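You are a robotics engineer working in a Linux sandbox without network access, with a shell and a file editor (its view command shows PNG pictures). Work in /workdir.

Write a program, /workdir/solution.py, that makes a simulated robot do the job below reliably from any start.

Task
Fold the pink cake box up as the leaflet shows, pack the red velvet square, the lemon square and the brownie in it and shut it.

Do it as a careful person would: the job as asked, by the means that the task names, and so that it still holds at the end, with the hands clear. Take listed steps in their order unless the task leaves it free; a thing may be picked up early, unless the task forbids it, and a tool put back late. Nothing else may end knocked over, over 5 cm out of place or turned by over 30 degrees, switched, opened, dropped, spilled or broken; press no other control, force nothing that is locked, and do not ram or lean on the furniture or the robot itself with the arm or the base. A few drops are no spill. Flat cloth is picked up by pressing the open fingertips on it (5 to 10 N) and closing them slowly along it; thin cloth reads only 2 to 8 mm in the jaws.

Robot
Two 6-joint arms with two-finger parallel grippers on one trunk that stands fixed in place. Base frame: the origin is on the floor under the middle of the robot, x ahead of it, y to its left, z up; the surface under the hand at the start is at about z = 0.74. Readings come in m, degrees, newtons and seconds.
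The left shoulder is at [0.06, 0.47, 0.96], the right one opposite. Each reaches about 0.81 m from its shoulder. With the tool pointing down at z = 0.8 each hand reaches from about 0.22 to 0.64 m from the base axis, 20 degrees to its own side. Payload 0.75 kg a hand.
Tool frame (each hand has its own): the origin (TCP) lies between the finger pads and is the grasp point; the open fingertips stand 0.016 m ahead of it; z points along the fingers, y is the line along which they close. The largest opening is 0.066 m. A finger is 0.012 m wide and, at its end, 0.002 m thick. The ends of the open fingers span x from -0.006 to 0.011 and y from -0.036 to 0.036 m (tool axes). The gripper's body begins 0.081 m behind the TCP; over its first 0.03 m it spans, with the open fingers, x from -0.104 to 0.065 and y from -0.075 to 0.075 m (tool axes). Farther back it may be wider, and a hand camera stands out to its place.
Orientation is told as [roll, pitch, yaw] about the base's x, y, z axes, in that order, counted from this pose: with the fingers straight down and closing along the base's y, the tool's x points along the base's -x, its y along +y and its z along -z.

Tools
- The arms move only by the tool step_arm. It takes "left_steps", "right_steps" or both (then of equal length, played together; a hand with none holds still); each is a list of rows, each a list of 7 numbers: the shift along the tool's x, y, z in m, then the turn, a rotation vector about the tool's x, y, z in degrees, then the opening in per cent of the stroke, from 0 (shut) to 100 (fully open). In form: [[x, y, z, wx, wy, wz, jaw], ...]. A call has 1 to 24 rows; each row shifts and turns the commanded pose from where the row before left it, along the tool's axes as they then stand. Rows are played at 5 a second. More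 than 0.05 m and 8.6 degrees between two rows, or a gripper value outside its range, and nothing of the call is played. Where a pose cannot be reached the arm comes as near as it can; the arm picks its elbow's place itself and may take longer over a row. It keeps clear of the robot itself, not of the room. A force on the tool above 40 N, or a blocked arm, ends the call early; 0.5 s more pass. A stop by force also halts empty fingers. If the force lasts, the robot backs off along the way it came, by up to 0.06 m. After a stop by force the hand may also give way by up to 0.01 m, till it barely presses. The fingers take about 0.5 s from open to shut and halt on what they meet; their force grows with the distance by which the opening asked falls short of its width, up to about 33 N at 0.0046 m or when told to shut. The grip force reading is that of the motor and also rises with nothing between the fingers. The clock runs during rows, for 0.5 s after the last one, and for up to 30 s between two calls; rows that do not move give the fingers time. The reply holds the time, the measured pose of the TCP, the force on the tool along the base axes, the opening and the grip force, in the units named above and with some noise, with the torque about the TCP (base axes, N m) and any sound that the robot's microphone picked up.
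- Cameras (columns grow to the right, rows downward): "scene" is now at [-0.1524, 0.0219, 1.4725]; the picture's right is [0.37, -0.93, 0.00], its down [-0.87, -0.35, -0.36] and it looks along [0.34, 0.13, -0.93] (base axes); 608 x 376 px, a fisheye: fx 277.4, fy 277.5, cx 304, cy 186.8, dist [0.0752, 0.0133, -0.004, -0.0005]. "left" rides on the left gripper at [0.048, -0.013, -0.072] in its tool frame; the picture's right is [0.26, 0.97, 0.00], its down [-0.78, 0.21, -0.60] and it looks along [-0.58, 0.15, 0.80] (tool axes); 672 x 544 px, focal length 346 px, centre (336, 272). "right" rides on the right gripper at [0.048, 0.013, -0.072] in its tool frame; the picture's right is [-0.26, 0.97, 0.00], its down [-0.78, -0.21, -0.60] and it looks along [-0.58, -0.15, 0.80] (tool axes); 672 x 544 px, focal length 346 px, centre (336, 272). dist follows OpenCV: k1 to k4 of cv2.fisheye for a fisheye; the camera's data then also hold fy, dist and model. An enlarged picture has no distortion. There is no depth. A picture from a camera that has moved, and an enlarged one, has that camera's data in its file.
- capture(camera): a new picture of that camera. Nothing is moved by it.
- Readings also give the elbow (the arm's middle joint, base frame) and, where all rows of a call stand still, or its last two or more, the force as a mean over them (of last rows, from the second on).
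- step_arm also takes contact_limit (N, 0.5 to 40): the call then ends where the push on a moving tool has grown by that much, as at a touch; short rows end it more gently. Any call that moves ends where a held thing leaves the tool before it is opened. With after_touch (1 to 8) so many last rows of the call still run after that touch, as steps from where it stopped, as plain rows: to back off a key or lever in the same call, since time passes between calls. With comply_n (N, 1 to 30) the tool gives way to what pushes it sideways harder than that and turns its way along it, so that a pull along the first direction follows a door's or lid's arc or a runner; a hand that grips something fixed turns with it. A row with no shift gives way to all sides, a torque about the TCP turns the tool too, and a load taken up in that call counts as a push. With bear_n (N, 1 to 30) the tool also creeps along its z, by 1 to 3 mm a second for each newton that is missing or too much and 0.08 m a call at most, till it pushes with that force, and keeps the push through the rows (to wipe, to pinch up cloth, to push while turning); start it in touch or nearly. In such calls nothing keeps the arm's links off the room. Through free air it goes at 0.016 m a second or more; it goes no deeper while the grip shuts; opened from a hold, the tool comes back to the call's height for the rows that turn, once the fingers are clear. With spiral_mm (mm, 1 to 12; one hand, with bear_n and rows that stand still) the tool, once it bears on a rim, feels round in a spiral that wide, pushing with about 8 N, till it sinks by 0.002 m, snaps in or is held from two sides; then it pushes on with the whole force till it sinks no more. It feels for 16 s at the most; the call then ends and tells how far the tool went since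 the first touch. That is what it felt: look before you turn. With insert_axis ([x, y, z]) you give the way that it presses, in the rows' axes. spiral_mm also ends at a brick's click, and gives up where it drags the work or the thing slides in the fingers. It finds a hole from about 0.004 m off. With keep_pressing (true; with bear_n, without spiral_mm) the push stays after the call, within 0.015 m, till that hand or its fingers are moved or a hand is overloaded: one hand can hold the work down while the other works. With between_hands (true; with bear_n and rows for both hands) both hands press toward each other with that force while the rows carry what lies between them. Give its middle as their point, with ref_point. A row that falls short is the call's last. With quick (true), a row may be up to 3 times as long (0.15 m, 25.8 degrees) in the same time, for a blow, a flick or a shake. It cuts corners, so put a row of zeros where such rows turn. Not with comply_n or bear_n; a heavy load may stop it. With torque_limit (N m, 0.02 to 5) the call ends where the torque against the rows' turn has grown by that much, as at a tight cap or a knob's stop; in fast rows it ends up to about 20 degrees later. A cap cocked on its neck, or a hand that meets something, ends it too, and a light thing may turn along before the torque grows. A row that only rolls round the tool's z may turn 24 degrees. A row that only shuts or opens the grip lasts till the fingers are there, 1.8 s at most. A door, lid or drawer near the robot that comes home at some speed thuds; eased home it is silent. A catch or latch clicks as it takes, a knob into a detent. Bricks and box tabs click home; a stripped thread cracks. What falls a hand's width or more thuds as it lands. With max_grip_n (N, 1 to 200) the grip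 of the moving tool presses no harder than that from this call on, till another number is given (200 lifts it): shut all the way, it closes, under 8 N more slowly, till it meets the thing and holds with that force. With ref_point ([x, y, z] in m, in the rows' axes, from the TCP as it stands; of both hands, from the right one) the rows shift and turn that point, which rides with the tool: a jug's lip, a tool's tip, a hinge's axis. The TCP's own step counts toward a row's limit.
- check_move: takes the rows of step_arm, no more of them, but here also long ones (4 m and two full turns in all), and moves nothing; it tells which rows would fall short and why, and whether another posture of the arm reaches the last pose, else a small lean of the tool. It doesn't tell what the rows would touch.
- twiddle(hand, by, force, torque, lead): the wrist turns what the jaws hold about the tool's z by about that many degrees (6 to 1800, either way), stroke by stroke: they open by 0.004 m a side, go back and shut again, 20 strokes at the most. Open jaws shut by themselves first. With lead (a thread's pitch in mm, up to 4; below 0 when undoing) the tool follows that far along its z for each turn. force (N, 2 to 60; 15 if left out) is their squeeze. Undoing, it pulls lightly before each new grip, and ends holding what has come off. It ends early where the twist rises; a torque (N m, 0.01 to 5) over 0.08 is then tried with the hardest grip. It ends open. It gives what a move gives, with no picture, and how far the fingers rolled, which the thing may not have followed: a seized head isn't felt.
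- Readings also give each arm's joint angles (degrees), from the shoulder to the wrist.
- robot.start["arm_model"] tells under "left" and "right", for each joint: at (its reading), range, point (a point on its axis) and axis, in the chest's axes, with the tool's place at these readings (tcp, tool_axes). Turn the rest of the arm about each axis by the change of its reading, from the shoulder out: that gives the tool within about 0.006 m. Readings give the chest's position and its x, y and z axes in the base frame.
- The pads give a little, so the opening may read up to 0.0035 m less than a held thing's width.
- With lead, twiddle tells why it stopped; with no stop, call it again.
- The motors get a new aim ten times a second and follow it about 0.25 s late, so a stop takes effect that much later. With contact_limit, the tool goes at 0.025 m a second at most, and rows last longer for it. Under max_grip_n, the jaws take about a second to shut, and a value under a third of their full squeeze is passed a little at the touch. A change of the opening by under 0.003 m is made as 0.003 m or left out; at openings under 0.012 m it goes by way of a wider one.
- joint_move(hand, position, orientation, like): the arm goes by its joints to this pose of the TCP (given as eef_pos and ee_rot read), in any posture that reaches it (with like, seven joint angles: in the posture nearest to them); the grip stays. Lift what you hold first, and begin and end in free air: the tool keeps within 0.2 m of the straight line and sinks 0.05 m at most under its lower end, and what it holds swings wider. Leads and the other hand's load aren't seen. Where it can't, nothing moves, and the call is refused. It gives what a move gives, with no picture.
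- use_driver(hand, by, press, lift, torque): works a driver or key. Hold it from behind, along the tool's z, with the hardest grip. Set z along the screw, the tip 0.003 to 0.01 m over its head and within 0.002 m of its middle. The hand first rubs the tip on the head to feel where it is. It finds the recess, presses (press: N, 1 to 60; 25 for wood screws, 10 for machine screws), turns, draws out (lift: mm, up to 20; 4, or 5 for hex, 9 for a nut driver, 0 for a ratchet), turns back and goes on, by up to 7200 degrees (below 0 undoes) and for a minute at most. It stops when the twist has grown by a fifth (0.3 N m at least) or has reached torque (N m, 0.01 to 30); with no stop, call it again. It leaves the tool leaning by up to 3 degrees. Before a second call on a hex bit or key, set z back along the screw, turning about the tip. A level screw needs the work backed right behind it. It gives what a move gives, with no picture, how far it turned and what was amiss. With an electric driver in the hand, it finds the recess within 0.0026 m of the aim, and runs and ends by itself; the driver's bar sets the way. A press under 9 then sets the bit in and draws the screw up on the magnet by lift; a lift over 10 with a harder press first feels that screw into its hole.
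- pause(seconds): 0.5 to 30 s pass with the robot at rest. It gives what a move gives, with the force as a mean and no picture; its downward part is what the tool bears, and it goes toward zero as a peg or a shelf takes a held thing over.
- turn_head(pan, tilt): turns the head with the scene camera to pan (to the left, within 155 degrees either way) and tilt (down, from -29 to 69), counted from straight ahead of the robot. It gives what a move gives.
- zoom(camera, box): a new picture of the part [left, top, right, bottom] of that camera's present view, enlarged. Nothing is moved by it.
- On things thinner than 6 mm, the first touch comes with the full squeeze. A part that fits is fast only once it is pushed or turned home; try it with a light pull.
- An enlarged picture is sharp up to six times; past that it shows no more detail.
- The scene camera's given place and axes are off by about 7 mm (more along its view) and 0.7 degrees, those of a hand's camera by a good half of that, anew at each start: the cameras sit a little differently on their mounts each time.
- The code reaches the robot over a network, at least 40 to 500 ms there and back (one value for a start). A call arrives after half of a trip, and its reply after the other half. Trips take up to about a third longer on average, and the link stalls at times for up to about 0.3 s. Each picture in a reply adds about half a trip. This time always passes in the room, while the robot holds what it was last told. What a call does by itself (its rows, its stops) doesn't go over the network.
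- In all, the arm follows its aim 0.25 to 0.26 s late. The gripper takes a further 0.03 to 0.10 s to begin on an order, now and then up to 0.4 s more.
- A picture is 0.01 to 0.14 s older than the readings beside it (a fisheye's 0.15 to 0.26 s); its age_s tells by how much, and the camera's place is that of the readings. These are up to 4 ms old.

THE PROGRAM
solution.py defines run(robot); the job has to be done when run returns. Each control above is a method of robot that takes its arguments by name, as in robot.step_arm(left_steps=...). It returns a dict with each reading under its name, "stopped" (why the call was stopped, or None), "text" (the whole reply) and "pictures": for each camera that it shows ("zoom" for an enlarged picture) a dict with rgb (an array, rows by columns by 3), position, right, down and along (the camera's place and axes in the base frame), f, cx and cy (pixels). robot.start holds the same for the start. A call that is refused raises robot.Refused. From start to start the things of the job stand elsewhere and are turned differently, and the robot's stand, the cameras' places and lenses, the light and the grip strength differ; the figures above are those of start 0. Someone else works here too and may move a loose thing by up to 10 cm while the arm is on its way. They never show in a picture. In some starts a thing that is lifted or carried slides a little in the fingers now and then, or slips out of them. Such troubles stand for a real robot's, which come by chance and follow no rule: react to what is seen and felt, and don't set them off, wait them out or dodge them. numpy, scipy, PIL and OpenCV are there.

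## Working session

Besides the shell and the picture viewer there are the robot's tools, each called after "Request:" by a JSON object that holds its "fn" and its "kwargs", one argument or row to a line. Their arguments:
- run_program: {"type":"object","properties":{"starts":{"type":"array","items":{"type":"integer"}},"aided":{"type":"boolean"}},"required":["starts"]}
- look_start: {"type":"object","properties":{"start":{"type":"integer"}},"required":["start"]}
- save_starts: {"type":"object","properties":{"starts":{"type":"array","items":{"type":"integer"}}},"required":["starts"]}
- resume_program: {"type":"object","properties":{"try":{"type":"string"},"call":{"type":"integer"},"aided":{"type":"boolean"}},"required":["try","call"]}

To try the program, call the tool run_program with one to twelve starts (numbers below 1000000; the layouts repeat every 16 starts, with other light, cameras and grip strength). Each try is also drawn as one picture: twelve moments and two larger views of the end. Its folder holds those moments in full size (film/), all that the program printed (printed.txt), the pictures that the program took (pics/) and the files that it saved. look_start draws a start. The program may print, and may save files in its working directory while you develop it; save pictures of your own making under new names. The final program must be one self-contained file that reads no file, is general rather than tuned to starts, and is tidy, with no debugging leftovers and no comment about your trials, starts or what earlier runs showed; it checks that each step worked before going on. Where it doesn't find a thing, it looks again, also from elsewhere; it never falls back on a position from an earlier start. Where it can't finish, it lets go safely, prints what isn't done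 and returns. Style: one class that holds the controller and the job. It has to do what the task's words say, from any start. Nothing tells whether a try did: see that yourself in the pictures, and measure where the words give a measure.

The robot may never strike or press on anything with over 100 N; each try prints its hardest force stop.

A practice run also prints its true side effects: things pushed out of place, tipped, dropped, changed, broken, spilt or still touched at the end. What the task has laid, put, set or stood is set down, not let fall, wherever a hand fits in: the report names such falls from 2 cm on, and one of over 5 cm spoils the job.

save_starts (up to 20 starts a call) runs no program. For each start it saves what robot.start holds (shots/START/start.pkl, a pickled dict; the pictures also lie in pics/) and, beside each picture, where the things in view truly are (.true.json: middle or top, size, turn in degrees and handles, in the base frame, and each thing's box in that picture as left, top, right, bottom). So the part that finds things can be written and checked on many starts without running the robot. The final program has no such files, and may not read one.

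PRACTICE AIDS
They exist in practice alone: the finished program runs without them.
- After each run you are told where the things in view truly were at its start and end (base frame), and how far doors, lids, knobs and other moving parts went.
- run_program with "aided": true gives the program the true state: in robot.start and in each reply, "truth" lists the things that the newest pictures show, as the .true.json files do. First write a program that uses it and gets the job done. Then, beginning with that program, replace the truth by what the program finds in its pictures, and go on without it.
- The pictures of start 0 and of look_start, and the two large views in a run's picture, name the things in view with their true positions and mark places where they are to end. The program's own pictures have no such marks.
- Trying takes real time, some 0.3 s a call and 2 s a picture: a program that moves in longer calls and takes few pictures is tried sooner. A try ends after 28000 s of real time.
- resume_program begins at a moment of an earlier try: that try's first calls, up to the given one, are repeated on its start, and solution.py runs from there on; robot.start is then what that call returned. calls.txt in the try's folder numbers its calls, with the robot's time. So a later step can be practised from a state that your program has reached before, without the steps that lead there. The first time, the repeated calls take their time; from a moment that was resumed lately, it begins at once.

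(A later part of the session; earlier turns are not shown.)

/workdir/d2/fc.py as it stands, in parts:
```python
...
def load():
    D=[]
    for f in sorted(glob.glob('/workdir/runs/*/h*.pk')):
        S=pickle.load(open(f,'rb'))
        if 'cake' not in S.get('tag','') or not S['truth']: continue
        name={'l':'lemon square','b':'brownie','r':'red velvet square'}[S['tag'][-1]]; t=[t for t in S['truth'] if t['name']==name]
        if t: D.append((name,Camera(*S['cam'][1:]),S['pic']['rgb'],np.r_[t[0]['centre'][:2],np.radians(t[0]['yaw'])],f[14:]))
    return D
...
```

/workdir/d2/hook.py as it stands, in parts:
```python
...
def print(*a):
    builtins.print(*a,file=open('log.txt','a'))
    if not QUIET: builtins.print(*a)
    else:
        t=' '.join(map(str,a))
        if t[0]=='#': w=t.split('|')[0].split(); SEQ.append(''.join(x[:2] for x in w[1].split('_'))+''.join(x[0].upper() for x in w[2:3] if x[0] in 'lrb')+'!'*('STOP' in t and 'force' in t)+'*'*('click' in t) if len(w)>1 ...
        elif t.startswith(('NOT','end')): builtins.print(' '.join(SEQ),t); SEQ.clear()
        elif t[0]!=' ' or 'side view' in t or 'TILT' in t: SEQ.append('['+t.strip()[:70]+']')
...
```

Request:
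{"fn": "run_program", "kwargs": {
  "starts": [109,43,106,101,16,21],
  "aided": true
}}

```text
start 109: the program ran to its end; ended at 284 s after 161 calls; force stops 0; side effects: none; picture: runs/150_start109/film.png
truly, at the start (base frame, m): pink cake box middle [0.347, 0.011, 0.741], turned -114.0 degrees; red velvet square middle [0.294, 0.311, 0.755], turned -76.0 degrees; pink cake box inside top [0.35, 0.009, 0.743], turned -114.0 degrees; lemon square middle [0.469, 0.316, 0.754], turned 116.0 degrees; brownie middle [0.552, -0.286, 0.752], turned 126.0 degrees; pink cake box right back ear middle [0.361, -0.131, 0.741], turned to 0.0 degrees (shut 90.0, open 0.0); pink cake box right outer wall middle [0.291, -0.115, 0.741], turned to -0.0 degrees (shut 90.0, open 0.0); pink cake box right wall top middle [0.278, -0.144, 0.741], turned to -0.0 degrees (shut 90.0, open 0.0); pink cake box right inner wall middle [0.265, -0.173, 0.741], turned to 0.0 degrees (shut 90.0, open 0.0); pink cake box right lid wing middle [0.43, -0.155, 0.741], turned to 0.0 degrees (shut 90.0, open 0.0); pink cake box right front ear middle [0.231, -0.073, 0.741], turned to -0.0 degrees (shut 90.0, open 0.0); pink cake box back wall middle [0.413, -0.019, 0.741], turned to -0.0 degrees (shut 90.0, open 0.0); pink cake box left inner wall middle [0.429, 0.195, 0.741], turned to -0.0 degrees (shut 90.0, open 0.0); pink cake box lid middle [0.479, -0.048, 0.741], turned to -0.0 degrees (shut 90.0, open 0.0); pink cake box front wall middle [0.28, 0.041, 0.741], turned to -0.0 degrees (shut 90.0, open 0.0); pink cake box left wall top middle [0.416, 0.166, 0.741], turned to -0.0 degrees (shut 90.0, open 0.0)
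truly, at the end (base frame, m): pink cake box middle [0.385, -0.001, 0.742], turned -89.0 degrees; red velvet square middle [0.333, 0.335, 0.755], turned -174.0 degrees; pink cake box inside top [0.389, -0.001, 0.743], turned -89.0 degrees; lemon square middle [0.468, 0.334, 0.754], turned 96.0 degrees; brownie middle [0.554, -0.306, 0.752], turned 175.0 degrees; butter cube middle [0.315, -0.433, 0.757], turned -85.0 degrees; butter plate middle [0.315, -0.46, 0.744], turned -90.0 degrees; butter cube middle [0.315, -0.487, 0.757], turned -94.0 degrees; creaming paddle middle [0.445, -0.46, 0.786], turned 0.0 degrees; push pop lid middle [0.43, 0.473, 0.754], turned -90.0 degrees; pink cake box left inner wall middle [0.381, 0.2, 0.742], turned to 0.0 degrees (shut 90.0, open 0.0); pink cake box right inner wall middle [0.388, -0.203, 0.742], turned to -0.0 degrees (shut 90.0, open 0.0); pink cake box left wall top middle [0.382, 0.168, 0.742], turned to 0.0 degrees (shut 90.0, open 0.0); pink cake box right wall top middle [0.388, -0.171, 0.742], turned to -0.0 degrees (shut 90.0, open 0.0); swirl-topped sponge middle [0.437, 0.572, 0.766], turned -90.0 degrees; pink cake box right front ear middle [0.331, -0.126, 0.766], turned to 0.0 degrees (shut 90.0, open 0.0)
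truly, parts that move: pink cake box right back ear turns from 90 (shut) to 0 (open) degrees: 0 at the start, 0 to 0.2 on the way, 0.2 at the end; pink cake box right outer wall turns from 90 (shut) to 0 (open) degrees: -0 at the start, -0 to 0.1 on the way, 0 at the end; pink cake box right wall top turns from 90 (shut) to 0 (open) degrees: -0 at the start, -0 to -0 on the way, -0 at the end; pink cake box right inner wall turns from 90 (shut) to 0 (open) degrees: 0 at the start, 0 to 0 on the way, -0 at the end; pink cake box right lid wing turns from 90 (shut) to 0 (open) degrees: 0 at the start, 0 to 0.1 on the way, 0.1 at the end; pink cake box right front ear turns from 90 (shut) to 0 (open) degrees: -0 at the start, -0 to -0 on the way, 0 at the end; pink cake box back wall turns from 90 (shut) to 0 (open) degrees: -0 at the start, -0 to -0 on the way, 0 at the end; pink cake box left inner wall turns from 90 (shut) to 0 (open) degrees: -0 at the start, -0 to -0 on the way, 0 at the end
b pacaL pacaB pacaR slbl prfr [squeeze_front: the front wall does not give] sqfr slbl sqfr end #161 sim 283s real 473s cpu 12s

start 43: the program ran to its end; ended at 332 s after 204 calls; force stops 0; side effects: none; picture: runs/150_start43/film.png
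truly, at the start (base frame, m): pink cake box middle [0.319, -0.016, 0.741], turned -82.0 degrees; red velvet square middle [0.329, 0.267, 0.755], turned -53.0 degrees; pink cake box inside top [0.323, -0.016, 0.743], turned -82.0 degrees; lemon square middle [0.465, 0.267, 0.754], turned 84.0 degrees; brownie middle [0.424, -0.316, 0.752], turned -95.0 degrees; pink cake box right outer wall middle [0.338, -0.152, 0.741], turned to -0.0 degrees (shut 90.0, open 0.0); pink cake box right back ear middle [0.407, -0.129, 0.741], turned to 0.0 degrees (shut 90.0, open 0.0); pink cake box right wall top middle [0.343, -0.184, 0.741], turned to -0.0 degrees (shut 90.0, open 0.0); pink cake box right front ear middle [0.266, -0.149, 0.741], turned to -0.0 degrees (shut 90.0, open 0.0); pink cake box right inner wall middle [0.347, -0.216, 0.741], turned to 0.0 degrees (shut 90.0, open 0.0); pink cake box back wall middle [0.392, -0.006, 0.741], turned to -0.0 degrees (shut 90.0, open 0.0); pink cake box front wall middle [0.247, -0.026, 0.741], turned to -0.0 degrees (shut 90.0, open 0.0); pink cake box left wall top middle [0.296, 0.152, 0.741], turned to -0.0 degrees (shut 90.0, open 0.0); pink cake box left outer wall middle [0.3, 0.12, 0.741], turned to -0.0 degrees (shut 90.0, open 0.0); pink cake box left inner wall middle [0.291, 0.183, 0.741], turned to -0.0 degrees (shut 90.0, open 0.0); pink cake box right lid wing middle [0.478, -0.113, 0.741], turned to 0.0 degrees (shut 90.0, open 0.0)
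truly, at the end (base frame, m): pink cake box middle [0.379, 0.001, 0.742], turned -92.0 degrees; red velvet square middle [0.536, 0.298, 0.755], turned -175.0 degrees; pink cake box inside top [0.383, 0.001, 0.743], turned -92.0 degrees; lemon square middle [0.544, 0.213, 0.754], turned 95.0 degrees; brownie middle [0.42, -0.337, 0.752], turned -96.0 degrees; push pop lid middle [0.38, 0.423, 0.754], turned -90.0 degrees; butter cube middle [0.265, -0.483, 0.757], turned -85.0 degrees; creaming paddle middle [0.395, -0.51, 0.786], turned 0.0 degrees; push pop lid middle [0.47, 0.423, 0.754], turned -90.0 degrees; swirl-topped sponge middle [0.387, 0.522, 0.766], turned -90.0 degrees; butter plate middle [0.265, -0.51, 0.744], turned -90.0 degrees; butter cube middle [0.265, -0.537, 0.757], turned -94.0 degrees; pink cake box right inner wall middle [0.371, -0.2, 0.742], turned to -0.0 degrees (shut 90.0, open 0.0); pink cake box left inner wall middle [0.387, 0.202, 0.742], turned to 0.0 degrees (shut 90.0, open 0.0); sponge board middle [0.425, 0.56, 0.744], turned -90.0 degrees; pink cake box right wall top middle [0.372, -0.168, 0.742], turned to -0.0 degrees (shut 90.0, open 0.0)
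truly, parts that move: pink cake box right outer wall turns from 90 (shut) to 0 (open) degrees: -0 at the start, -0 to 0.1 on the way, 0 at the end; pink cake box right back ear turns from 90 (shut) to 0 (open) degrees: 0 at the start, 0 to 0.2 on the way, 0.1 at the end; pink cake box right wall top turns from 90 (shut) to 0 (open) degrees: -0 at the start, -0 to -0 on the way, -0 at the end; pink cake box right front ear turns from 90 (shut) to 0 (open) degrees: -0 at the start, -0 to -0 on the way, 0 at the end; pink cake box right inner wall turns from 90 (shut) to 0 (open) degrees: 0 at the start, 0 to 0 on the way, -0 at the end; pink cake box back wall turns from 90 (shut) to 0 (open) degrees: -0 at the start, -0 to -0 on the way, -0 at the end; pink cake box front wall turns from 90 (shut) to 0 (open) degrees: -0 at the start, -0 to 122.4 on the way, 65.1 at the end; pink cake box left wall top turns from 90 (shut) to 0 (open) degrees: -0 at the start, -0 to -0 on the way, 0 at the end
b [park_cake: the lemon square was not between the fingers] pacaL pacaB pacaR pacaL slbl prfr [squeeze_front: the front wall does not give] sqfr slbl sqfr end #204 sim 331s real 522s cpu 14s

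start 106: the program ran to its end; ended at 217 s after 136 calls; force stops 0; side effects: none; picture: runs/150_start106/film.png
truly, at the start (base frame, m): pink cake box middle [0.303, 0.033, 0.741], turned -88.0 degrees; red velvet square middle [0.379, 0.292, 0.755], turned -137.0 degrees; pink cake box inside top [0.307, 0.033, 0.743], turned -88.0 degrees; lemon square middle [0.563, 0.298, 0.754], turned 59.0 degrees; brownie middle [0.319, -0.297, 0.752], turned 73.0 degrees; pink cake box right back ear middle [0.379, -0.088, 0.741], turned to 0.0 degrees (shut 90.0, open 0.0); pink cake box right outer wall middle [0.308, -0.104, 0.741], turned to -0.0 degrees (shut 90.0, open 0.0); pink cake box right wall top middle [0.309, -0.137, 0.741], turned to -0.0 degrees (shut 90.0, open 0.0); pink cake box back wall middle [0.376, 0.036, 0.741], turned to -0.0 degrees (shut 90.0, open 0.0); pink cake box right lid wing middle [0.451, -0.08, 0.741], turned to 0.0 degrees (shut 90.0, open 0.0); pink cake box right inner wall middle [0.31, -0.168, 0.741], turned to 0.0 degrees (shut 90.0, open 0.0); pink cake box right front ear middle [0.236, -0.093, 0.741], turned to -0.0 degrees (shut 90.0, open 0.0); pink cake box lid middle [0.448, 0.038, 0.741], turned to -0.0 degrees (shut 90.0, open 0.0); pink cake box left back ear middle [0.371, 0.159, 0.741], turned to 0.0 degrees (shut 90.0, open 0.0); pink cake box front wall middle [0.231, 0.031, 0.741], turned to -0.0 degrees (shut 90.0, open 0.0); pink cake box left wall top middle [0.298, 0.203, 0.741], turned to -0.0 degrees (shut 90.0, open 0.0)
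truly, at the end (base frame, m): pink cake box middle [0.387, 0.002, 0.742], turned -89.0 degrees; red velvet square middle [0.379, 0.335, 0.755], turned -174.0 degrees; pink cake box inside top [0.391, 0.002, 0.743], turned -89.0 degrees; lemon square middle [0.563, 0.298, 0.754], turned 59.0 degrees; brownie middle [0.328, -0.34, 0.752], turned 174.0 degrees; butter cube middle [0.315, -0.433, 0.757], turned -85.0 degrees; butter plate middle [0.315, -0.46, 0.744], turned -90.0 degrees; butter cube middle [0.315, -0.487, 0.757], turned -94.0 degrees; creaming paddle middle [0.445, -0.46, 0.786], turned 0.0 degrees; push pop lid middle [0.43, 0.473, 0.754], turned -90.0 degrees; pink cake box left inner wall middle [0.382, 0.203, 0.742], turned to -0.0 degrees (shut 90.0, open 0.0); pink cake box right inner wall middle [0.392, -0.199, 0.742], turned to -0.0 degrees (shut 90.0, open 0.0); pink cake box left wall top middle [0.383, 0.172, 0.742], turned to -0.0 degrees (shut 90.0, open 0.0); pink cake box right wall top middle [0.391, -0.168, 0.742], turned to -0.0 degrees (shut 90.0, open 0.0); swirl-topped sponge middle [0.437, 0.572, 0.766], turned -90.0 degrees; pink cake box left front ear middle [0.328, 0.124, 0.766], turned to 0.0 degrees (shut 90.0, open 0.0)
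truly, parts that move: pink cake box right back ear turns from 90 (shut) to 0 (open) degrees: 0 at the start, 0 to 0.1 on the way, 0.1 at the end; pink cake box right outer wall turns from 90 (shut) to 0 (open) degrees: -0 at the start, -0 to 0.1 on the way, 0 at the end; pink cake box right wall top turns from 90 (shut) to 0 (open) degrees: -0 at the start, -0 to -0 on the way, -0 at the end; pink cake box back wall turns from 90 (shut) to 0 (open) degrees: -0 at the start, -0 to -0 on the way, -0 at the end; pink cake box right lid wing turns from 90 (shut) to 0 (open) degrees: 0 at the start, 0 to 0.1 on the way, 0.1 at the end; pink cake box right inner wall turns from 90 (shut) to 0 (open) degrees: 0 at the start, 0 to 0 on the way, -0 at the end; pink cake box right front ear turns from 90 (shut) to 0 (open) degrees: -0 at the start, -0.5 to -0 on the way, -0.5 at the end; pink cake box lid turns from 90 (shut) to 0 (open) degrees: -0 at the start, -0 to -0 on the way, 0 at the end
b pacaB pacaR slbl prfr sqfr end #136 sim 216s real 387s cpu 9s

start 101: the program ran to its end; ended at 256 s after 150 calls; force stops 0; side effects: none; picture: runs/150_start101/film.png
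truly, at the start (base frame, m): pink cake box middle [0.335, 0.01, 0.741], turned -100.0 degrees; red velvet square middle [0.286, 0.252, 0.755], turned 4.0 degrees; pink cake box inside top [0.339, 0.009, 0.743], turned -100.0 degrees; lemon square middle [0.524, 0.233, 0.754], turned 53.0 degrees; brownie middle [0.48, -0.317, 0.752], turned -157.0 degrees; pink cake box right outer wall middle [0.312, -0.126, 0.741], turned to -0.0 degrees (shut 90.0, open 0.0); pink cake box right back ear middle [0.384, -0.124, 0.741], turned to 0.0 degrees (shut 90.0, open 0.0); pink cake box right wall top middle [0.306, -0.157, 0.741], turned to -0.0 degrees (shut 90.0, open 0.0); pink cake box left inner wall middle [0.37, 0.208, 0.741], turned to -0.0 degrees (shut 90.0, open 0.0); pink cake box left wall top middle [0.364, 0.177, 0.741], turned to -0.0 degrees (shut 90.0, open 0.0); pink cake box right front ear middle [0.244, -0.1, 0.741], turned to -0.0 degrees (shut 90.0, open 0.0); pink cake box back wall middle [0.407, -0.003, 0.741], turned to -0.0 degrees (shut 90.0, open 0.0); pink cake box left outer wall middle [0.359, 0.145, 0.741], turned to -0.0 degrees (shut 90.0, open 0.0); pink cake box right inner wall middle [0.301, -0.188, 0.741], turned to 0.0 degrees (shut 90.0, open 0.0); pink cake box right lid wing middle [0.457, -0.131, 0.741], turned to 0.0 degrees (shut 90.0, open 0.0); pink cake box front wall middle [0.264, 0.022, 0.741], turned to -0.0 degrees (shut 90.0, open 0.0)
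truly, at the end (base frame, m): pink cake box middle [0.391, -0.001, 0.742], turned -92.0 degrees; red velvet square middle [0.331, 0.337, 0.755], turned 5.0 degrees; pink cake box inside top [0.395, -0.002, 0.743], turned -92.0 degrees; lemon square middle [0.542, 0.231, 0.754], turned 6.0 degrees; brownie middle [0.475, -0.34, 0.752], turned -97.0 degrees; butter cube middle [0.315, -0.433, 0.757], turned -85.0 degrees; butter plate middle [0.315, -0.46, 0.744], turned -90.0 degrees; butter cube middle [0.315, -0.487, 0.757], turned -94.0 degrees; creaming paddle middle [0.445, -0.46, 0.786], turned 0.0 degrees; push pop lid middle [0.43, 0.473, 0.754], turned -90.0 degrees; pink cake box right inner wall middle [0.385, -0.203, 0.742], turned to -0.0 degrees (shut 90.0, open 0.0); pink cake box left inner wall middle [0.398, 0.2, 0.742], turned to 0.0 degrees (shut 90.0, open 0.0); pink cake box left wall top middle [0.397, 0.168, 0.742], turned to 0.0 degrees (shut 90.0, open 0.0); pink cake box right wall top middle [0.386, -0.171, 0.742], turned to -0.0 degrees (shut 90.0, open 0.0); swirl-topped sponge middle [0.437, 0.572, 0.766], turned -90.0 degrees; pink cake box left front ear middle [0.34, 0.124, 0.766], turned to -0.0 degrees (shut 90.0, open 0.0)
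truly, parts that move: pink cake box right outer wall turns from 90 (shut) to 0 (open) degrees: -0 at the start, -0 to 0.1 on the way, 0 at the end; pink cake box right back ear turns from 90 (shut) to 0 (open) degrees: 0 at the start, 0 to 0.2 on the way, 0.2 at the end; pink cake box right wall top turns from 90 (shut) to 0 (open) degrees: -0 at the start, -0 to -0 on the way, -0 at the end; pink cake box left inner wall turns from 90 (shut) to 0 (open) degrees: -0 at the start, -0 to -0 on the way, 0 at the end; pink cake box left wall top turns from 90 (shut) to 0 (open) degrees: -0 at the start, -0 to -0 on the way, 0 at the end; pink cake box right front ear turns from 90 (shut) to 0 (open) degrees: -0 at the start, -0 to 0.8 on the way, 0.8 at the end; pink cake box back wall turns from 90 (shut) to 0 (open) degrees: -0 at the start, -0 to -0 on the way, 0 at the end; pink cake box left outer wall turns from 90 (shut) to 0 (open) degrees: -0 at the start, -0 to -0 on the way, -0 at the end
b pacaL pacaB pacaR slbl prfr sqfr end #150 sim 255s real 414s cpu 10s

start 16: the program ran to its end; ended at 368 s after 196 calls; force stops 0; side effects: none; picture: runs/150_start16/film.png
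truly, at the start (base frame, m): pink cake box middle [0.397, -0.014, 0.741], turned -79.0 degrees; red velvet square middle [0.295, 0.29, 0.755], turned 57.0 degrees; pink cake box inside top [0.401, -0.013, 0.743], turned -79.0 degrees; lemon square middle [0.461, 0.26, 0.754], turned -25.0 degrees; brownie middle [0.338, -0.296, 0.752], turned -91.0 degrees; pink cake box front wall middle [0.325, -0.028, 0.741], turned to -0.0 degrees (shut 90.0, open 0.0); pink cake box right front ear middle [0.351, -0.149, 0.741], turned to -0.0 degrees (shut 90.0, open 0.0); pink cake box right outer wall middle [0.423, -0.149, 0.741], turned to -0.0 degrees (shut 90.0, open 0.0); pink cake box right wall top middle [0.429, -0.18, 0.741], turned to -0.0 degrees (shut 90.0, open 0.0); pink cake box back wall middle [0.469, 0.0, 0.741], turned to -0.0 degrees (shut 90.0, open 0.0); pink cake box right back ear middle [0.491, -0.122, 0.741], turned to 0.0 degrees (shut 90.0, open 0.0); pink cake box left wall top middle [0.364, 0.153, 0.741], turned to -0.0 degrees (shut 90.0, open 0.0); pink cake box left inner wall middle [0.358, 0.184, 0.741], turned to 0.0 degrees (shut 90.0, open 0.0); pink cake box right inner wall middle [0.435, -0.211, 0.741], turned to 0.0 degrees (shut 90.0, open 0.0); pink cake box left front ear middle [0.303, 0.094, 0.741], turned to -0.0 degrees (shut 90.0, open 0.0); pink cake box left outer wall middle [0.371, 0.121, 0.741], turned to -0.0 degrees (shut 90.0, open 0.0)
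truly, at the end (base frame, m): pink cake box middle [0.385, 0.0, 0.742], turned -89.0 degrees; red velvet square middle [0.602, 0.289, 0.755], turned 6.0 degrees; pink cake box inside top [0.389, 0.0, 0.743], turned -89.0 degrees; lemon square middle [0.542, 0.261, 0.754], turned -84.0 degrees; brownie middle [0.335, -0.338, 0.752], turned -96.0 degrees; push pop lid middle [0.43, 0.423, 0.754], turned -90.0 degrees; butter cube middle [0.315, -0.483, 0.757], turned -85.0 degrees; butter plate middle [0.315, -0.51, 0.744], turned -90.0 degrees; butter cube middle [0.315, -0.537, 0.757], turned -94.0 degrees; creaming paddle middle [0.445, -0.51, 0.786], turned 0.0 degrees; swirl-topped sponge middle [0.437, 0.522, 0.766], turned -90.0 degrees; pink cake box left inner wall middle [0.38, 0.201, 0.742], turned to -0.0 degrees (shut 90.0, open 0.0); pink cake box right inner wall middle [0.389, -0.202, 0.742], turned to -0.0 degrees (shut 90.0, open 0.0); push pop lid middle [0.52, 0.423, 0.754], turned -90.0 degrees; pink cake box right wall top middle [0.388, -0.17, 0.742], turned to -0.0 degrees (shut 90.0, open 0.0); pink cake box left wall top middle [0.381, 0.169, 0.742], turned to -0.0 degrees (shut 90.0, open 0.0)
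truly, parts that move: pink cake box front wall turns from 90 (shut) to 0 (open) degrees: -0 at the start, -0 to 122.7 on the way, 66 at the end; pink cake box right front ear turns from 90 (shut) to 0 (open) degrees: -0 at the start, -0 to 0.2 on the way, 0.2 at the end; pink cake box right outer wall turns from 90 (shut) to 0 (open) degrees: -0 at the start, -0 to 0.4 on the way, 0 at the end; pink cake box right wall top turns from 90 (shut) to 0 (open) degrees: -0 at the start, -0 to -0 on the way, -0 at the end; pink cake box back wall turns from 90 (shut) to 0 (open) degrees: -0 at the start, -0 to -0 on the way, 0 at the end; pink cake box right back ear turns from 90 (shut) to 0 (open) degrees: 0 at the start, 0 to 0 on the way, 0 at the end; pink cake box left wall top turns from 90 (shut) to 0 (open) degrees: -0 at the start, -0 to -0 on the way, -0 at the end; pink cake box left inner wall turns from 90 (shut) to 0 (open) degrees: 0 at the start, 0 to 0 on the way, -0 at the end
b pacaL pacaB pacaR slbl prfr slbl [squeeze_front: the front wall does not give] sqfr slbl sqfr end #196 sim 367s real 590s cpu 13s

start 21: the program ran to its end; ended at 244 s after 139 calls; force stops 0; side effects: none; picture: runs/150_start21/film.png
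truly, at the start (base frame, m): pink cake box middle [0.335, 0.01, 0.741], turned -100.0 degrees; red velvet square middle [0.286, 0.252, 0.755], turned 4.0 degrees; pink cake box inside top [0.339, 0.009, 0.743], turned -100.0 degrees; lemon square middle [0.524, 0.233, 0.754], turned 53.0 degrees; brownie middle [0.48, -0.317, 0.752], turned -157.0 degrees; pink cake box left wall top middle [0.364, 0.177, 0.741], turned to -0.0 degrees (shut 90.0, open 0.0); pink cake box left inner wall middle [0.37, 0.208, 0.741], turned to -0.0 degrees (shut 90.0, open 0.0); pink cake box left outer wall middle [0.359, 0.145, 0.741], turned to -0.0 degrees (shut 90.0, open 0.0); pink cake box left back ear middle [0.427, 0.12, 0.741], turned to 0.0 degrees (shut 90.0, open 0.0); pink cake box left front ear middle [0.286, 0.144, 0.741], turned to -0.0 degrees (shut 90.0, open 0.0); pink cake box left lid wing middle [0.497, 0.101, 0.741], turned to 0.0 degrees (shut 90.0, open 0.0); pink cake box right outer wall middle [0.312, -0.126, 0.741], turned to -0.0 degrees (shut 90.0, open 0.0); pink cake box right back ear middle [0.384, -0.124, 0.741], turned to 0.0 degrees (shut 90.0, open 0.0); pink cake box right wall top middle [0.306, -0.157, 0.741], turned to -0.0 degrees (shut 90.0, open 0.0); pink cake box right front ear middle [0.244, -0.1, 0.741], turned to -0.0 degrees (shut 90.0, open 0.0); pink cake box right inner wall middle [0.301, -0.188, 0.741], turned to 0.0 degrees (shut 90.0, open 0.0)
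truly, at the end (base frame, m): pink cake box middle [0.391, -0.002, 0.742], turned -91.0 degrees; red velvet square middle [0.334, 0.336, 0.755], turned 6.0 degrees; pink cake box inside top [0.395, -0.002, 0.743], turned -91.0 degrees; lemon square middle [0.544, 0.235, 0.754], turned 6.0 degrees; brownie middle [0.476, -0.339, 0.752], turned -97.0 degrees; butter cube middle [0.315, -0.433, 0.757], turned -85.0 degrees; butter plate middle [0.315, -0.46, 0.744], turned -90.0 degrees; butter cube middle [0.315, -0.487, 0.757], turned -94.0 degrees; creaming paddle middle [0.445, -0.46, 0.786], turned 0.0 degrees; push pop lid middle [0.43, 0.473, 0.754], turned -90.0 degrees; pink cake box right inner wall middle [0.387, -0.204, 0.742], turned to 0.0 degrees (shut 90.0, open 0.0); pink cake box left inner wall middle [0.394, 0.199, 0.742], turned to 0.0 degrees (shut 90.0, open 0.0); pink cake box right wall top middle [0.388, -0.172, 0.742], turned to 0.0 degrees (shut 90.0, open 0.0); swirl-topped sponge middle [0.437, 0.572, 0.766], turned -90.0 degrees; pink cake box left wall top middle [0.394, 0.167, 0.742], turned to 0.0 degrees (shut 90.0, open 0.0); pink cake box left front ear middle [0.337, 0.122, 0.766], turned to 0.0 degrees (shut 90.0, open 0.0)
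truly, parts that move: pink cake box left wall top turns from 90 (shut) to 0 (open) degrees: -0 at the start, -0 to -0 on the way, 0 at the end; pink cake box left inner wall turns from 90 (shut) to 0 (open) degrees: -0 at the start, -0 to -0 on the way, 0 at the end; pink cake box left outer wall turns from 90 (shut) to 0 (open) degrees: -0 at the start, -0 to -0 on the way, -0 at the end; pink cake box left back ear turns from 90 (shut) to 0 (open) degrees: 0 at the start, 0 to 0.1 on the way, 0.1 at the end; pink cake box left front ear turns from 90 (shut) to 0 (open) degrees: -0 at the start, -0 to -0 on the way, 0 at the end; pink cake box left lid wing turns from 90 (shut) to 0 (open) degrees: 0 at the start, 0 to 0.1 on the way, 0.1 at the end; pink cake box right outer wall turns from 90 (shut) to 0 (open) degrees: -0 at the start, -0 to 0.1 on the way, -0 at the end; pink cake box right back ear turns from 90 (shut) to 0 (open) degrees: 0 at the start, 0 to 0.3 on the way, 0.3 at the end
b pacaL pacaB pacaR slbl prfr sqfr end #139 sim 244s real 410s cpu 10s
```

```bash
cd /workdir; for s in 109 43 106 101 16 21; do echo == $s; grep -E "front|slide" runs/150_start$s/log.txt; done; cat > /tmp/fl2.py <<'E'
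import pickle,sys,numpy as np,re
act=sys.argv[1]
for d in sys.argv[2:]:
    L=pickle.load(open('runs/%s/log.pk'%d,'rb'))
    txt=open('runs/%s/log.txt'%d).read()
    ends=[int(m) for m in re.findall(r'#(\d+) '+act,txt)]
    prev=[int(m) for m in re.findall(r'^#(\d+) ',txt,re.M)]
    for e in ends[:1]:
        b=max(p for p in prev if p<e)
        print(d,b,e)
        for n,r in L:
            if b<n<=e and (np.linalg.norm(r['left_ft_force'])>15 or np.linalg.norm(r['right_ft_force'])>15):
                print('  ',n,*['%s F%3d,%3d,%3d |%2d| o%2d g%2d z%.0f'%(h[0],*r[h+'_ft_force'],np.linalg.norm(r[h+'_ft_force']),r[h+'_opening']*1e3,r[h+'_grip_force'],r[h+'_eef_pos'][2]*1e3-740) for h in('left','right')])
E
python3 /tmp/fl2.py squeeze_front 150_start109 150_start43 150_start16 150_start101 150_start21
```

```text
== 109
#109 slide_blank |  | -2,6,-4 
#131 prise_front | F23 | 7,5,-3 
squeeze_front: the front wall does not give
#141 squeeze_front | F27 | 27,7,-1 
#148 slide_blank |  | 1,1,0 
#161 squeeze_front | F64 | 14,1,1 
== 43
#148 slide_blank |  | -2,-4,1 
#170 prise_front | F22? | 9,-4,-0 
squeeze_front: the front wall does not give
#183 squeeze_front | F37? | 38,-5,-1 
#191 slide_blank |  | 2,1,-1 
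#204 squeeze_front | F65? | 11,1,-2 
== 106
#105 slide_blank |  | -1,2,-0 
#123 prise_front | F23? | 9,2,1 
#136 squeeze_front | F65 | 20,4,2 
== 101
#115 slide_blank |  | -3,4,-2 
#137 prise_front | F21? | 8,1,-1 
#150 squeeze_front | F65 | 23,0,-2 
== 16
#128 slide_blank |  | 6,-3,5 
#150 prise_front | F20? | 18,1,5 
#161 slide_blank |  | 4,-1,3 
squeeze_front: the front wall does not give
#174 squeeze_front | F30? | 32,0,4 
#183 slide_blank |  | 3,-2,1 
#196 squeeze_front | F66? | 16,0,1 
== 21
#106 slide_blank |  | -2,2,-2 
#126 prise_front | F24? | 8,1,-1 
#139 squeeze_front | F65 | 23,0,-0 
150_start109 131 141
   135 l F-11,  8,  7 |16| o62 g 1 z22 r F -6, -8,  3 |10| o64 g 0 z20
   136 l F -6,  2, 15 |17| o61 g 0 z20 r F -3,  0, 13 |13| o64 g 0 z17
   137 l F-19, 11, 24 |33| o45 g15 z32 r F-15, -7, 22 |28| o44 g14 z27
   138 l F -7,  9, 12 |17| o64 g 0 z34 r F-13,-12, 13 |22| o64 g 0 z29
150_start43 170 183
   177 l F -8,  5, 13 |16| o64 g 0 z18 r F -7, -5, 12 |15| o63 g 0 z21
   178 l F-18,  9, 23 |31| o42 g16 z28 r F-17, -9, 21 |28| o42 g17 z36
   179 l F-20, 13, 26 |36| o39 g15 z30 r F-18,-12, 25 |33| o40 g14 z38
   180 l F-16, 17, 18 |30| o63 g 0 z31 r F-10,-13, 16 |23| o64 g 0 z40
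150_start16 161 174
   164 l F  5,-11, -9 |15| o63 g 0 z29 r F -2, -1, -6 | 7| o63 g 0 z28
   167 l F-10,  9,  7 |15| o64 g 1 z23 r F -7, -7,  3 |11| o63 g 0 z22
   169 l F-18, 11, 25 |33| o41 g17 z33 r F-16, -8, 22 |29| o41 g18 z33
   170 l F-19, 14, 27 |36| o40 g18 z35 r F-18,-13, 26 |34| o39 g17 z35
   171 l F-10, 13, 15 |22| o65 g 0 z35 r F -7, -8, 13 |17| o64 g 0 z35
150_start101 137 150
   145 l F-15,  3, 14 |21| o30 g 0 z27 r F-15, -4, 16 |22| o29 g 0 z30
   146 l F-15,  6, 14 |21| o17 g 0 z24 r F-15, -4, 16 |23| o16 g 0 z28
   147 l F-17,  8, 14 |23| o 2 g17 z20 r F-13, -5, 15 |21| o 2 g17 z25
150_start21 126 139
   134 l F-14,  4, 16 |22| o27 g 0 z26 r F-15, -5, 15 |22| o27 g 0 z30
   135 l F-15,  6, 16 |23| o15 g 0 z24 r F-16, -6, 13 |22| o15 g 0 z28
   136 l F-16, 11, 17 |26| o 2 g20 z22 r F-17,-11, 16 |26| o 2 g20 z25
```

```bash
cd /workdir; cat src/p5_cakes.py
```

```text
    # ------------------------------------------------------------------ seeing the cakes

    def box_place(self, u, v):
        """The pose of something that stands square in the box."""
        origin, axes = self.box_frame()
        return np.r_[(origin + axes @ [u, v, 0] / 1000)[:2], self.box[2]]

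    def in_box(self, pose):
        """Where a square stands in the box frame, and by how many degrees it is turned from square."""
        origin, axes = self.box_frame()
        u, v = (pose - origin)[:2] @ axes[:2, :2] * 1000
        return u, v, (np.degrees(pose[2] - self.box[2]) + 45) % 90 - 45

    def floor_under(self, pose):
        """The height of what a cake stands on: the card or the table."""
        panel = panel_at(np.array(self.in_box(pose)))
        return CARD * (panel == 0 or panel > 0 and not self.locked)

    def spot_cakes(self, cam, rgb):
        """Note the poses of those cakes that a picture shows."""
        rgb = blur(rgb, 1)
        radius = np.hypot(*np.mgrid[-56:57:4, -56:57:4])
        core, ring = radius < 20, (radius > 42) & (radius < 55)
        for name, cake in CAKES.items():
            cells = table_grid(4, cake.height)
            alike = likeness(sample(rgb, project(cam, cells)), table_colour(cam, rgb) * cake.colour, cake.spread)
            _, score, _, (col, row) = cv2.minMaxLoc(cv2.filter2D(alike, -1, core / core.sum() - 2 * ring / ring.sum()))
            guess = cells[row, col] * [1, 1, 0]
            if score > .36 and np.linalg.norm((self.cakes.get(name, guess) - guess)[:2]) < .13:
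                pose = fit_cake(cake, cam, rgb, guess, self.floor_under(guess))
                if pose is not None:
                    self.cakes[name] = pose

    def find_cakes(self):
        """Look for the cakes whose place isn't known: with the head, then from above each side of the table."""
        if len(self.cakes) < len(CAKES):
            self.spot_cakes(*self.table_view())
        for hand in BOTH:
            for u in (-20, 130):
                if len(self.cakes) < len(CAKES):
                    self.fly(hand, Way(np.array([u, 300., 170]), leaning(-10, 0, x=-U), STROKE), 170, WORK_PLACE)
                    view = self.hand_view(hand)
                    self.spot_cakes(self.hand_camera(view), view.rgb)
                    self.spot_cakes(*self.table_view())
                    self.rest(hand)
        for name in CAKES:
            if name not in self.cakes:
                raise Trouble(f'the {name} was not found')

    def leeway(self, cells):
        """For cells 4 mm apart: the distance (mm) from where the card or a hand comes low during the folding."""
        u, v = np.moveaxis((cells - WORK_PLACE)[..., :2] * 1000, -1, 0)
        swept = (np.abs(u - 20) < 110) & (np.abs(v) < 290) | (np.abs(u - 140) < 35) & (v < 0) & (v > -262)
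        for share in np.linspace(0, 1, 5):
            origin, axes = self.box_frame(self.box + share * (WORK_PLACE - self.box))
            swept |= panel_at((cells - origin) @ axes * 1000) >= 0
        return 4 * cv2.distanceTransform(np.uint8(~swept), cv2.DIST_L2, 5)

    def cake_in_the_way(self):
        cells = table_grid(4)
        leeway = self.leeway(cells)
        for name, pose in self.cakes.items():
            nearest = np.linalg.norm((cells - pose)[..., :2], axis=-1).argmin()
            if leeway.flat[nearest] < (28 if name in self.parked else 40):
                return name

    def free_spot(self, hand, name):
        """The nearest place on the bare table where a cake is out of the way and can be taken again."""
        cam, rgb = self.table_view()
        rgb, cells = blur(rgb, 1), table_grid(4)
        bare = likeness(sample(rgb, project(cam, cells)), table_colour(cam, rgb), (.3, .08, .07)) > .12
        for other, pose in self.cakes.items():
            for z in (0, CAKES[other].height):
                at_z = cells + (cam.p - cells) * z / 1000 / (cam.p[2] - TABLE)
                bare |= np.linalg.norm((at_z - pose)[..., :2], axis=-1) < .038
        allowed = (4 * cv2.distanceTransform(np.uint8(bare), cv2.DIST_L2, 5) > 34) & (self.leeway(cells) > 45)
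        allowed &= (np.abs(SIDE[hand] * cells[..., 1] - .29) < .09) & (np.abs(cells[..., 0] - .48) < .15)
        for other, pose in self.cakes.items():
            allowed &= (np.abs(cells - pose)[..., :2] > (.062, .084)).any(-1) | (other == name)
        if not allowed.any():
            raise Trouble(f'there is no free place for the {name}')
        spots = cells[allowed][:, :2]
        return np.r_[spots[np.linalg.norm(spots - self.cakes[name][:2], axis=1).argmin()], SIDE[hand] * .1]

    # ------------------------------------------------------------------ handling the cakes

    @staticmethod
    def cake_way(name, z, jaw):
        """The waypoint, in a cake's own frame, that holds it z mm above the table."""
        return Way(UP * (CAKES[name].height - 14 + z), leaning(-12, 0, x=U), jaw)

    def go_over(self, hand, name, stops, jaw=0., step=12, hold=1):
        """Take the hand through stops, each of them a pose of the cake and its height above the table."""
        ways = [self.to_base(hand, self.cake_way(name, z, jaw), pose) for pose, z in stops]
        self.play({hand: self.line(hand, ways, step, 5)}, hold)

    def best_grip(self, hand, name, pose):
        """The cake's pose, turned by so many quarters that the gripper has room and the wrist turns little."""
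        origin, axes = self.box_frame()
        R, t = map(np.array, zip(*panel_poses(self.angle).values()))
        card = np.einsum('nij,nj->ni', R[CUTS.panel], CUTS.p) + t[CUTS.panel]
        things = np.vstack([PLATFORM_EDGE, origin + card[card[:, 2] > 8] @ axes.T / 1000] + [
            cake_outline(place, CAKES[other].height) for other, place in self.cakes.items()])
        x, y, yaw = pose
        grips = []
        for twist in SIDE[hand] * yaw % (np.pi / 2) + np.pi / 2 * np.arange(-1, 3):
            pose = np.array([x, y, SIDE[hand] * twist])
            low, high = (self.to_base(hand, self.cake_way(name, z, 0), pose) for z in (0, 85))
            try:
                roll = self.posture(hand, high.p, high.R)[5]
            except Trouble:
                continue
            if -2.85 < roll < twist - 1.5:
                points = ((things - low.p) @ low.R * 1000)[:, None]
                room = np.linalg.norm(points - np.clip(points, GRIPPER[:, 0], GRIPPER[:, 1]), axis=-1).min()
                grips.append((min(room, 20) - 3 * abs(twist), *pose))
        if not grips:
            raise Trouble(f'the {name} is out of reach')
        return np.array(max(grips)[1:])

    def pick_cake(self, hand, name):
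        """Hover over a cake until the hand's camera shows it between the fingers, and grip it lightly."""
        pose, jaw = self.best_grip(hand, name, self.cakes.pop(name)), 60
        floor = self.floor_under(pose)
        self.fly(hand, self.cake_way(name, floor + 28, jaw), 110, pose)
        for higher in (45, 65, 85, 85):
            self.settle(hand)
            view = self.hand_view(hand)
            seen = fit_cake(CAKES[name], self.hand_camera(view), blur(view.rgb, 1), pose, floor)
            if seen is None:
                self.go_over(hand, name, [(pose, floor + higher)], jaw)
                continue
            before, pose = pose, seen
            self.go_over(hand, name, [(pose, floor + 28), (pose, floor + 20)], jaw)
            if (np.abs(pose - before) < (.006, .006, .1)).all():
                self.settle(hand)
                self.go_over(hand, name, [(pose, floor)], jaw, 5)
                self.settle(hand, rounds=2)
                self.set_jaws(hand, 0, 9, max_grip_n=3.5)
                if abs(self.opening(hand) - 44) < 6:
                    return pose
                break
        raise Trouble(f'the {name} was not between the fingers')

    def carry_cake(self, hand, name, legs, floor):
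        """Carry the held cake along the legs, checking that it is still there, and set it down at their end."""
        pose = legs[-1][-1][0]
        self.carrying = True
        try:
            for stops in legs:
                self.go_over(hand, name, stops)
                self.settle(hand, rounds=2)
                if self.opening(hand) < 38:
                    raise Trouble(f'the {name} slipped out')
            self.go_over(hand, name, [(pose, floor)], step=3, hold=2)
        finally:
            self.carrying = False
        self.set_jaws(hand, 52, 4)
        self.cakes[name] = pose

    def hand_for(self, name):
        return 'left' if self.in_box(self.cakes[name])[1] + 54 * CAKES[name].slot > 0 else 'right'

    def park_cake(self, name):
        """Set a cake aside."""
        hand = self.hand_for(name)
        spot = self.free_spot(hand, name)
        pose = self.pick_cake(hand, name)
        self.carry_cake(hand, name, [[(pose, 38), ((pose + spot) / 2, 38), (spot, 38)], [(spot, 8)]], 0)
        self.parked.add(name)
        self.go_over(hand, name, [(spot, 30)], 52, 6)

    def way_in(self, v, u=4):
        """Stops that lead down into the box in front of the overhanging flap."""
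        return [(self.box_place(u, v), z) for u, z in ((-10, 85), (-9, 45), (u, 10))]

    def outer_cakes(self):
        """How far to the left the left and the right cake stand in the box."""
        return [self.in_box(self.cakes[name])[1] for name, cake in CAKES.items() if cake.slot]

    def pack_cake(self, name):
        """Put a cake in its slot; the outer slots are as far out as the fingers have room."""
        hand = self.hand_for(name)
        slot = CAKES[name].slot
        stops = self.way_in(47 * slot if slot else np.mean(self.outer_cakes()))
        pose = self.pick_cake(hand, name)
        beside = self.box_place(-10, self.in_box(pose)[1])
        self.carry_cake(hand, name, [[(pose, 85), ((pose + beside) / 2, 85), (beside, 85), stops[0]], stops[1:]], CARD)
        self.go_over(hand, name, [(stops[2][0], 22)] + stops[1::-1], 52, 6)

    def spread_cakes(self):
        """Open the jaws between the outer cakes, to make room for the middle one."""
        stops, name = self.way_in(2, 8), 'lemon square'
        self.fly('right', self.cake_way(name, 85, 0), 100, stops[0][0])
        self.settle('right')
        self.go_over('right', name, stops[1:] + [(stops[2][0], CARD)], step=8)
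        self.settle('right')
        here = self.aim('right')
        self.go('right', [here._replace(jaw=jaw) for jaw in (20, *range(30, 56, 5), 55, 55, 55, 43, 30)],
                hold=1, max_grip_n=200)
        self.go_over('right', name, stops[1::-1], 30)

    def gather_cake(self, name):
        """Nudge a cake away from the side wall, so that the lid's wing can't land on it."""
        u, v, _ = self.in_box(self.cakes[name])
        hand, low = 'left' if v > 0 else 'right', CARD + CAKES[name].height - 8

        def way(v, z):
            return Way(np.array([u + 1 - max(0, z - 40) / 3, v, z]), leaning(-15, -8, x=V))

        self.fly(hand, way(78, 75), 110)
        self.settle(hand, 2)
        self.go(hand, [way(80, 45), way(91, 41)], step=8, hold=1)
        self.settle(hand, rounds=2)
        self.go(hand, [way(92, low), way(81, low)], step=3, hold=3)
        self.go(hand, [way(86, low), way(86, 40), way(78, 75)], step=8)
```

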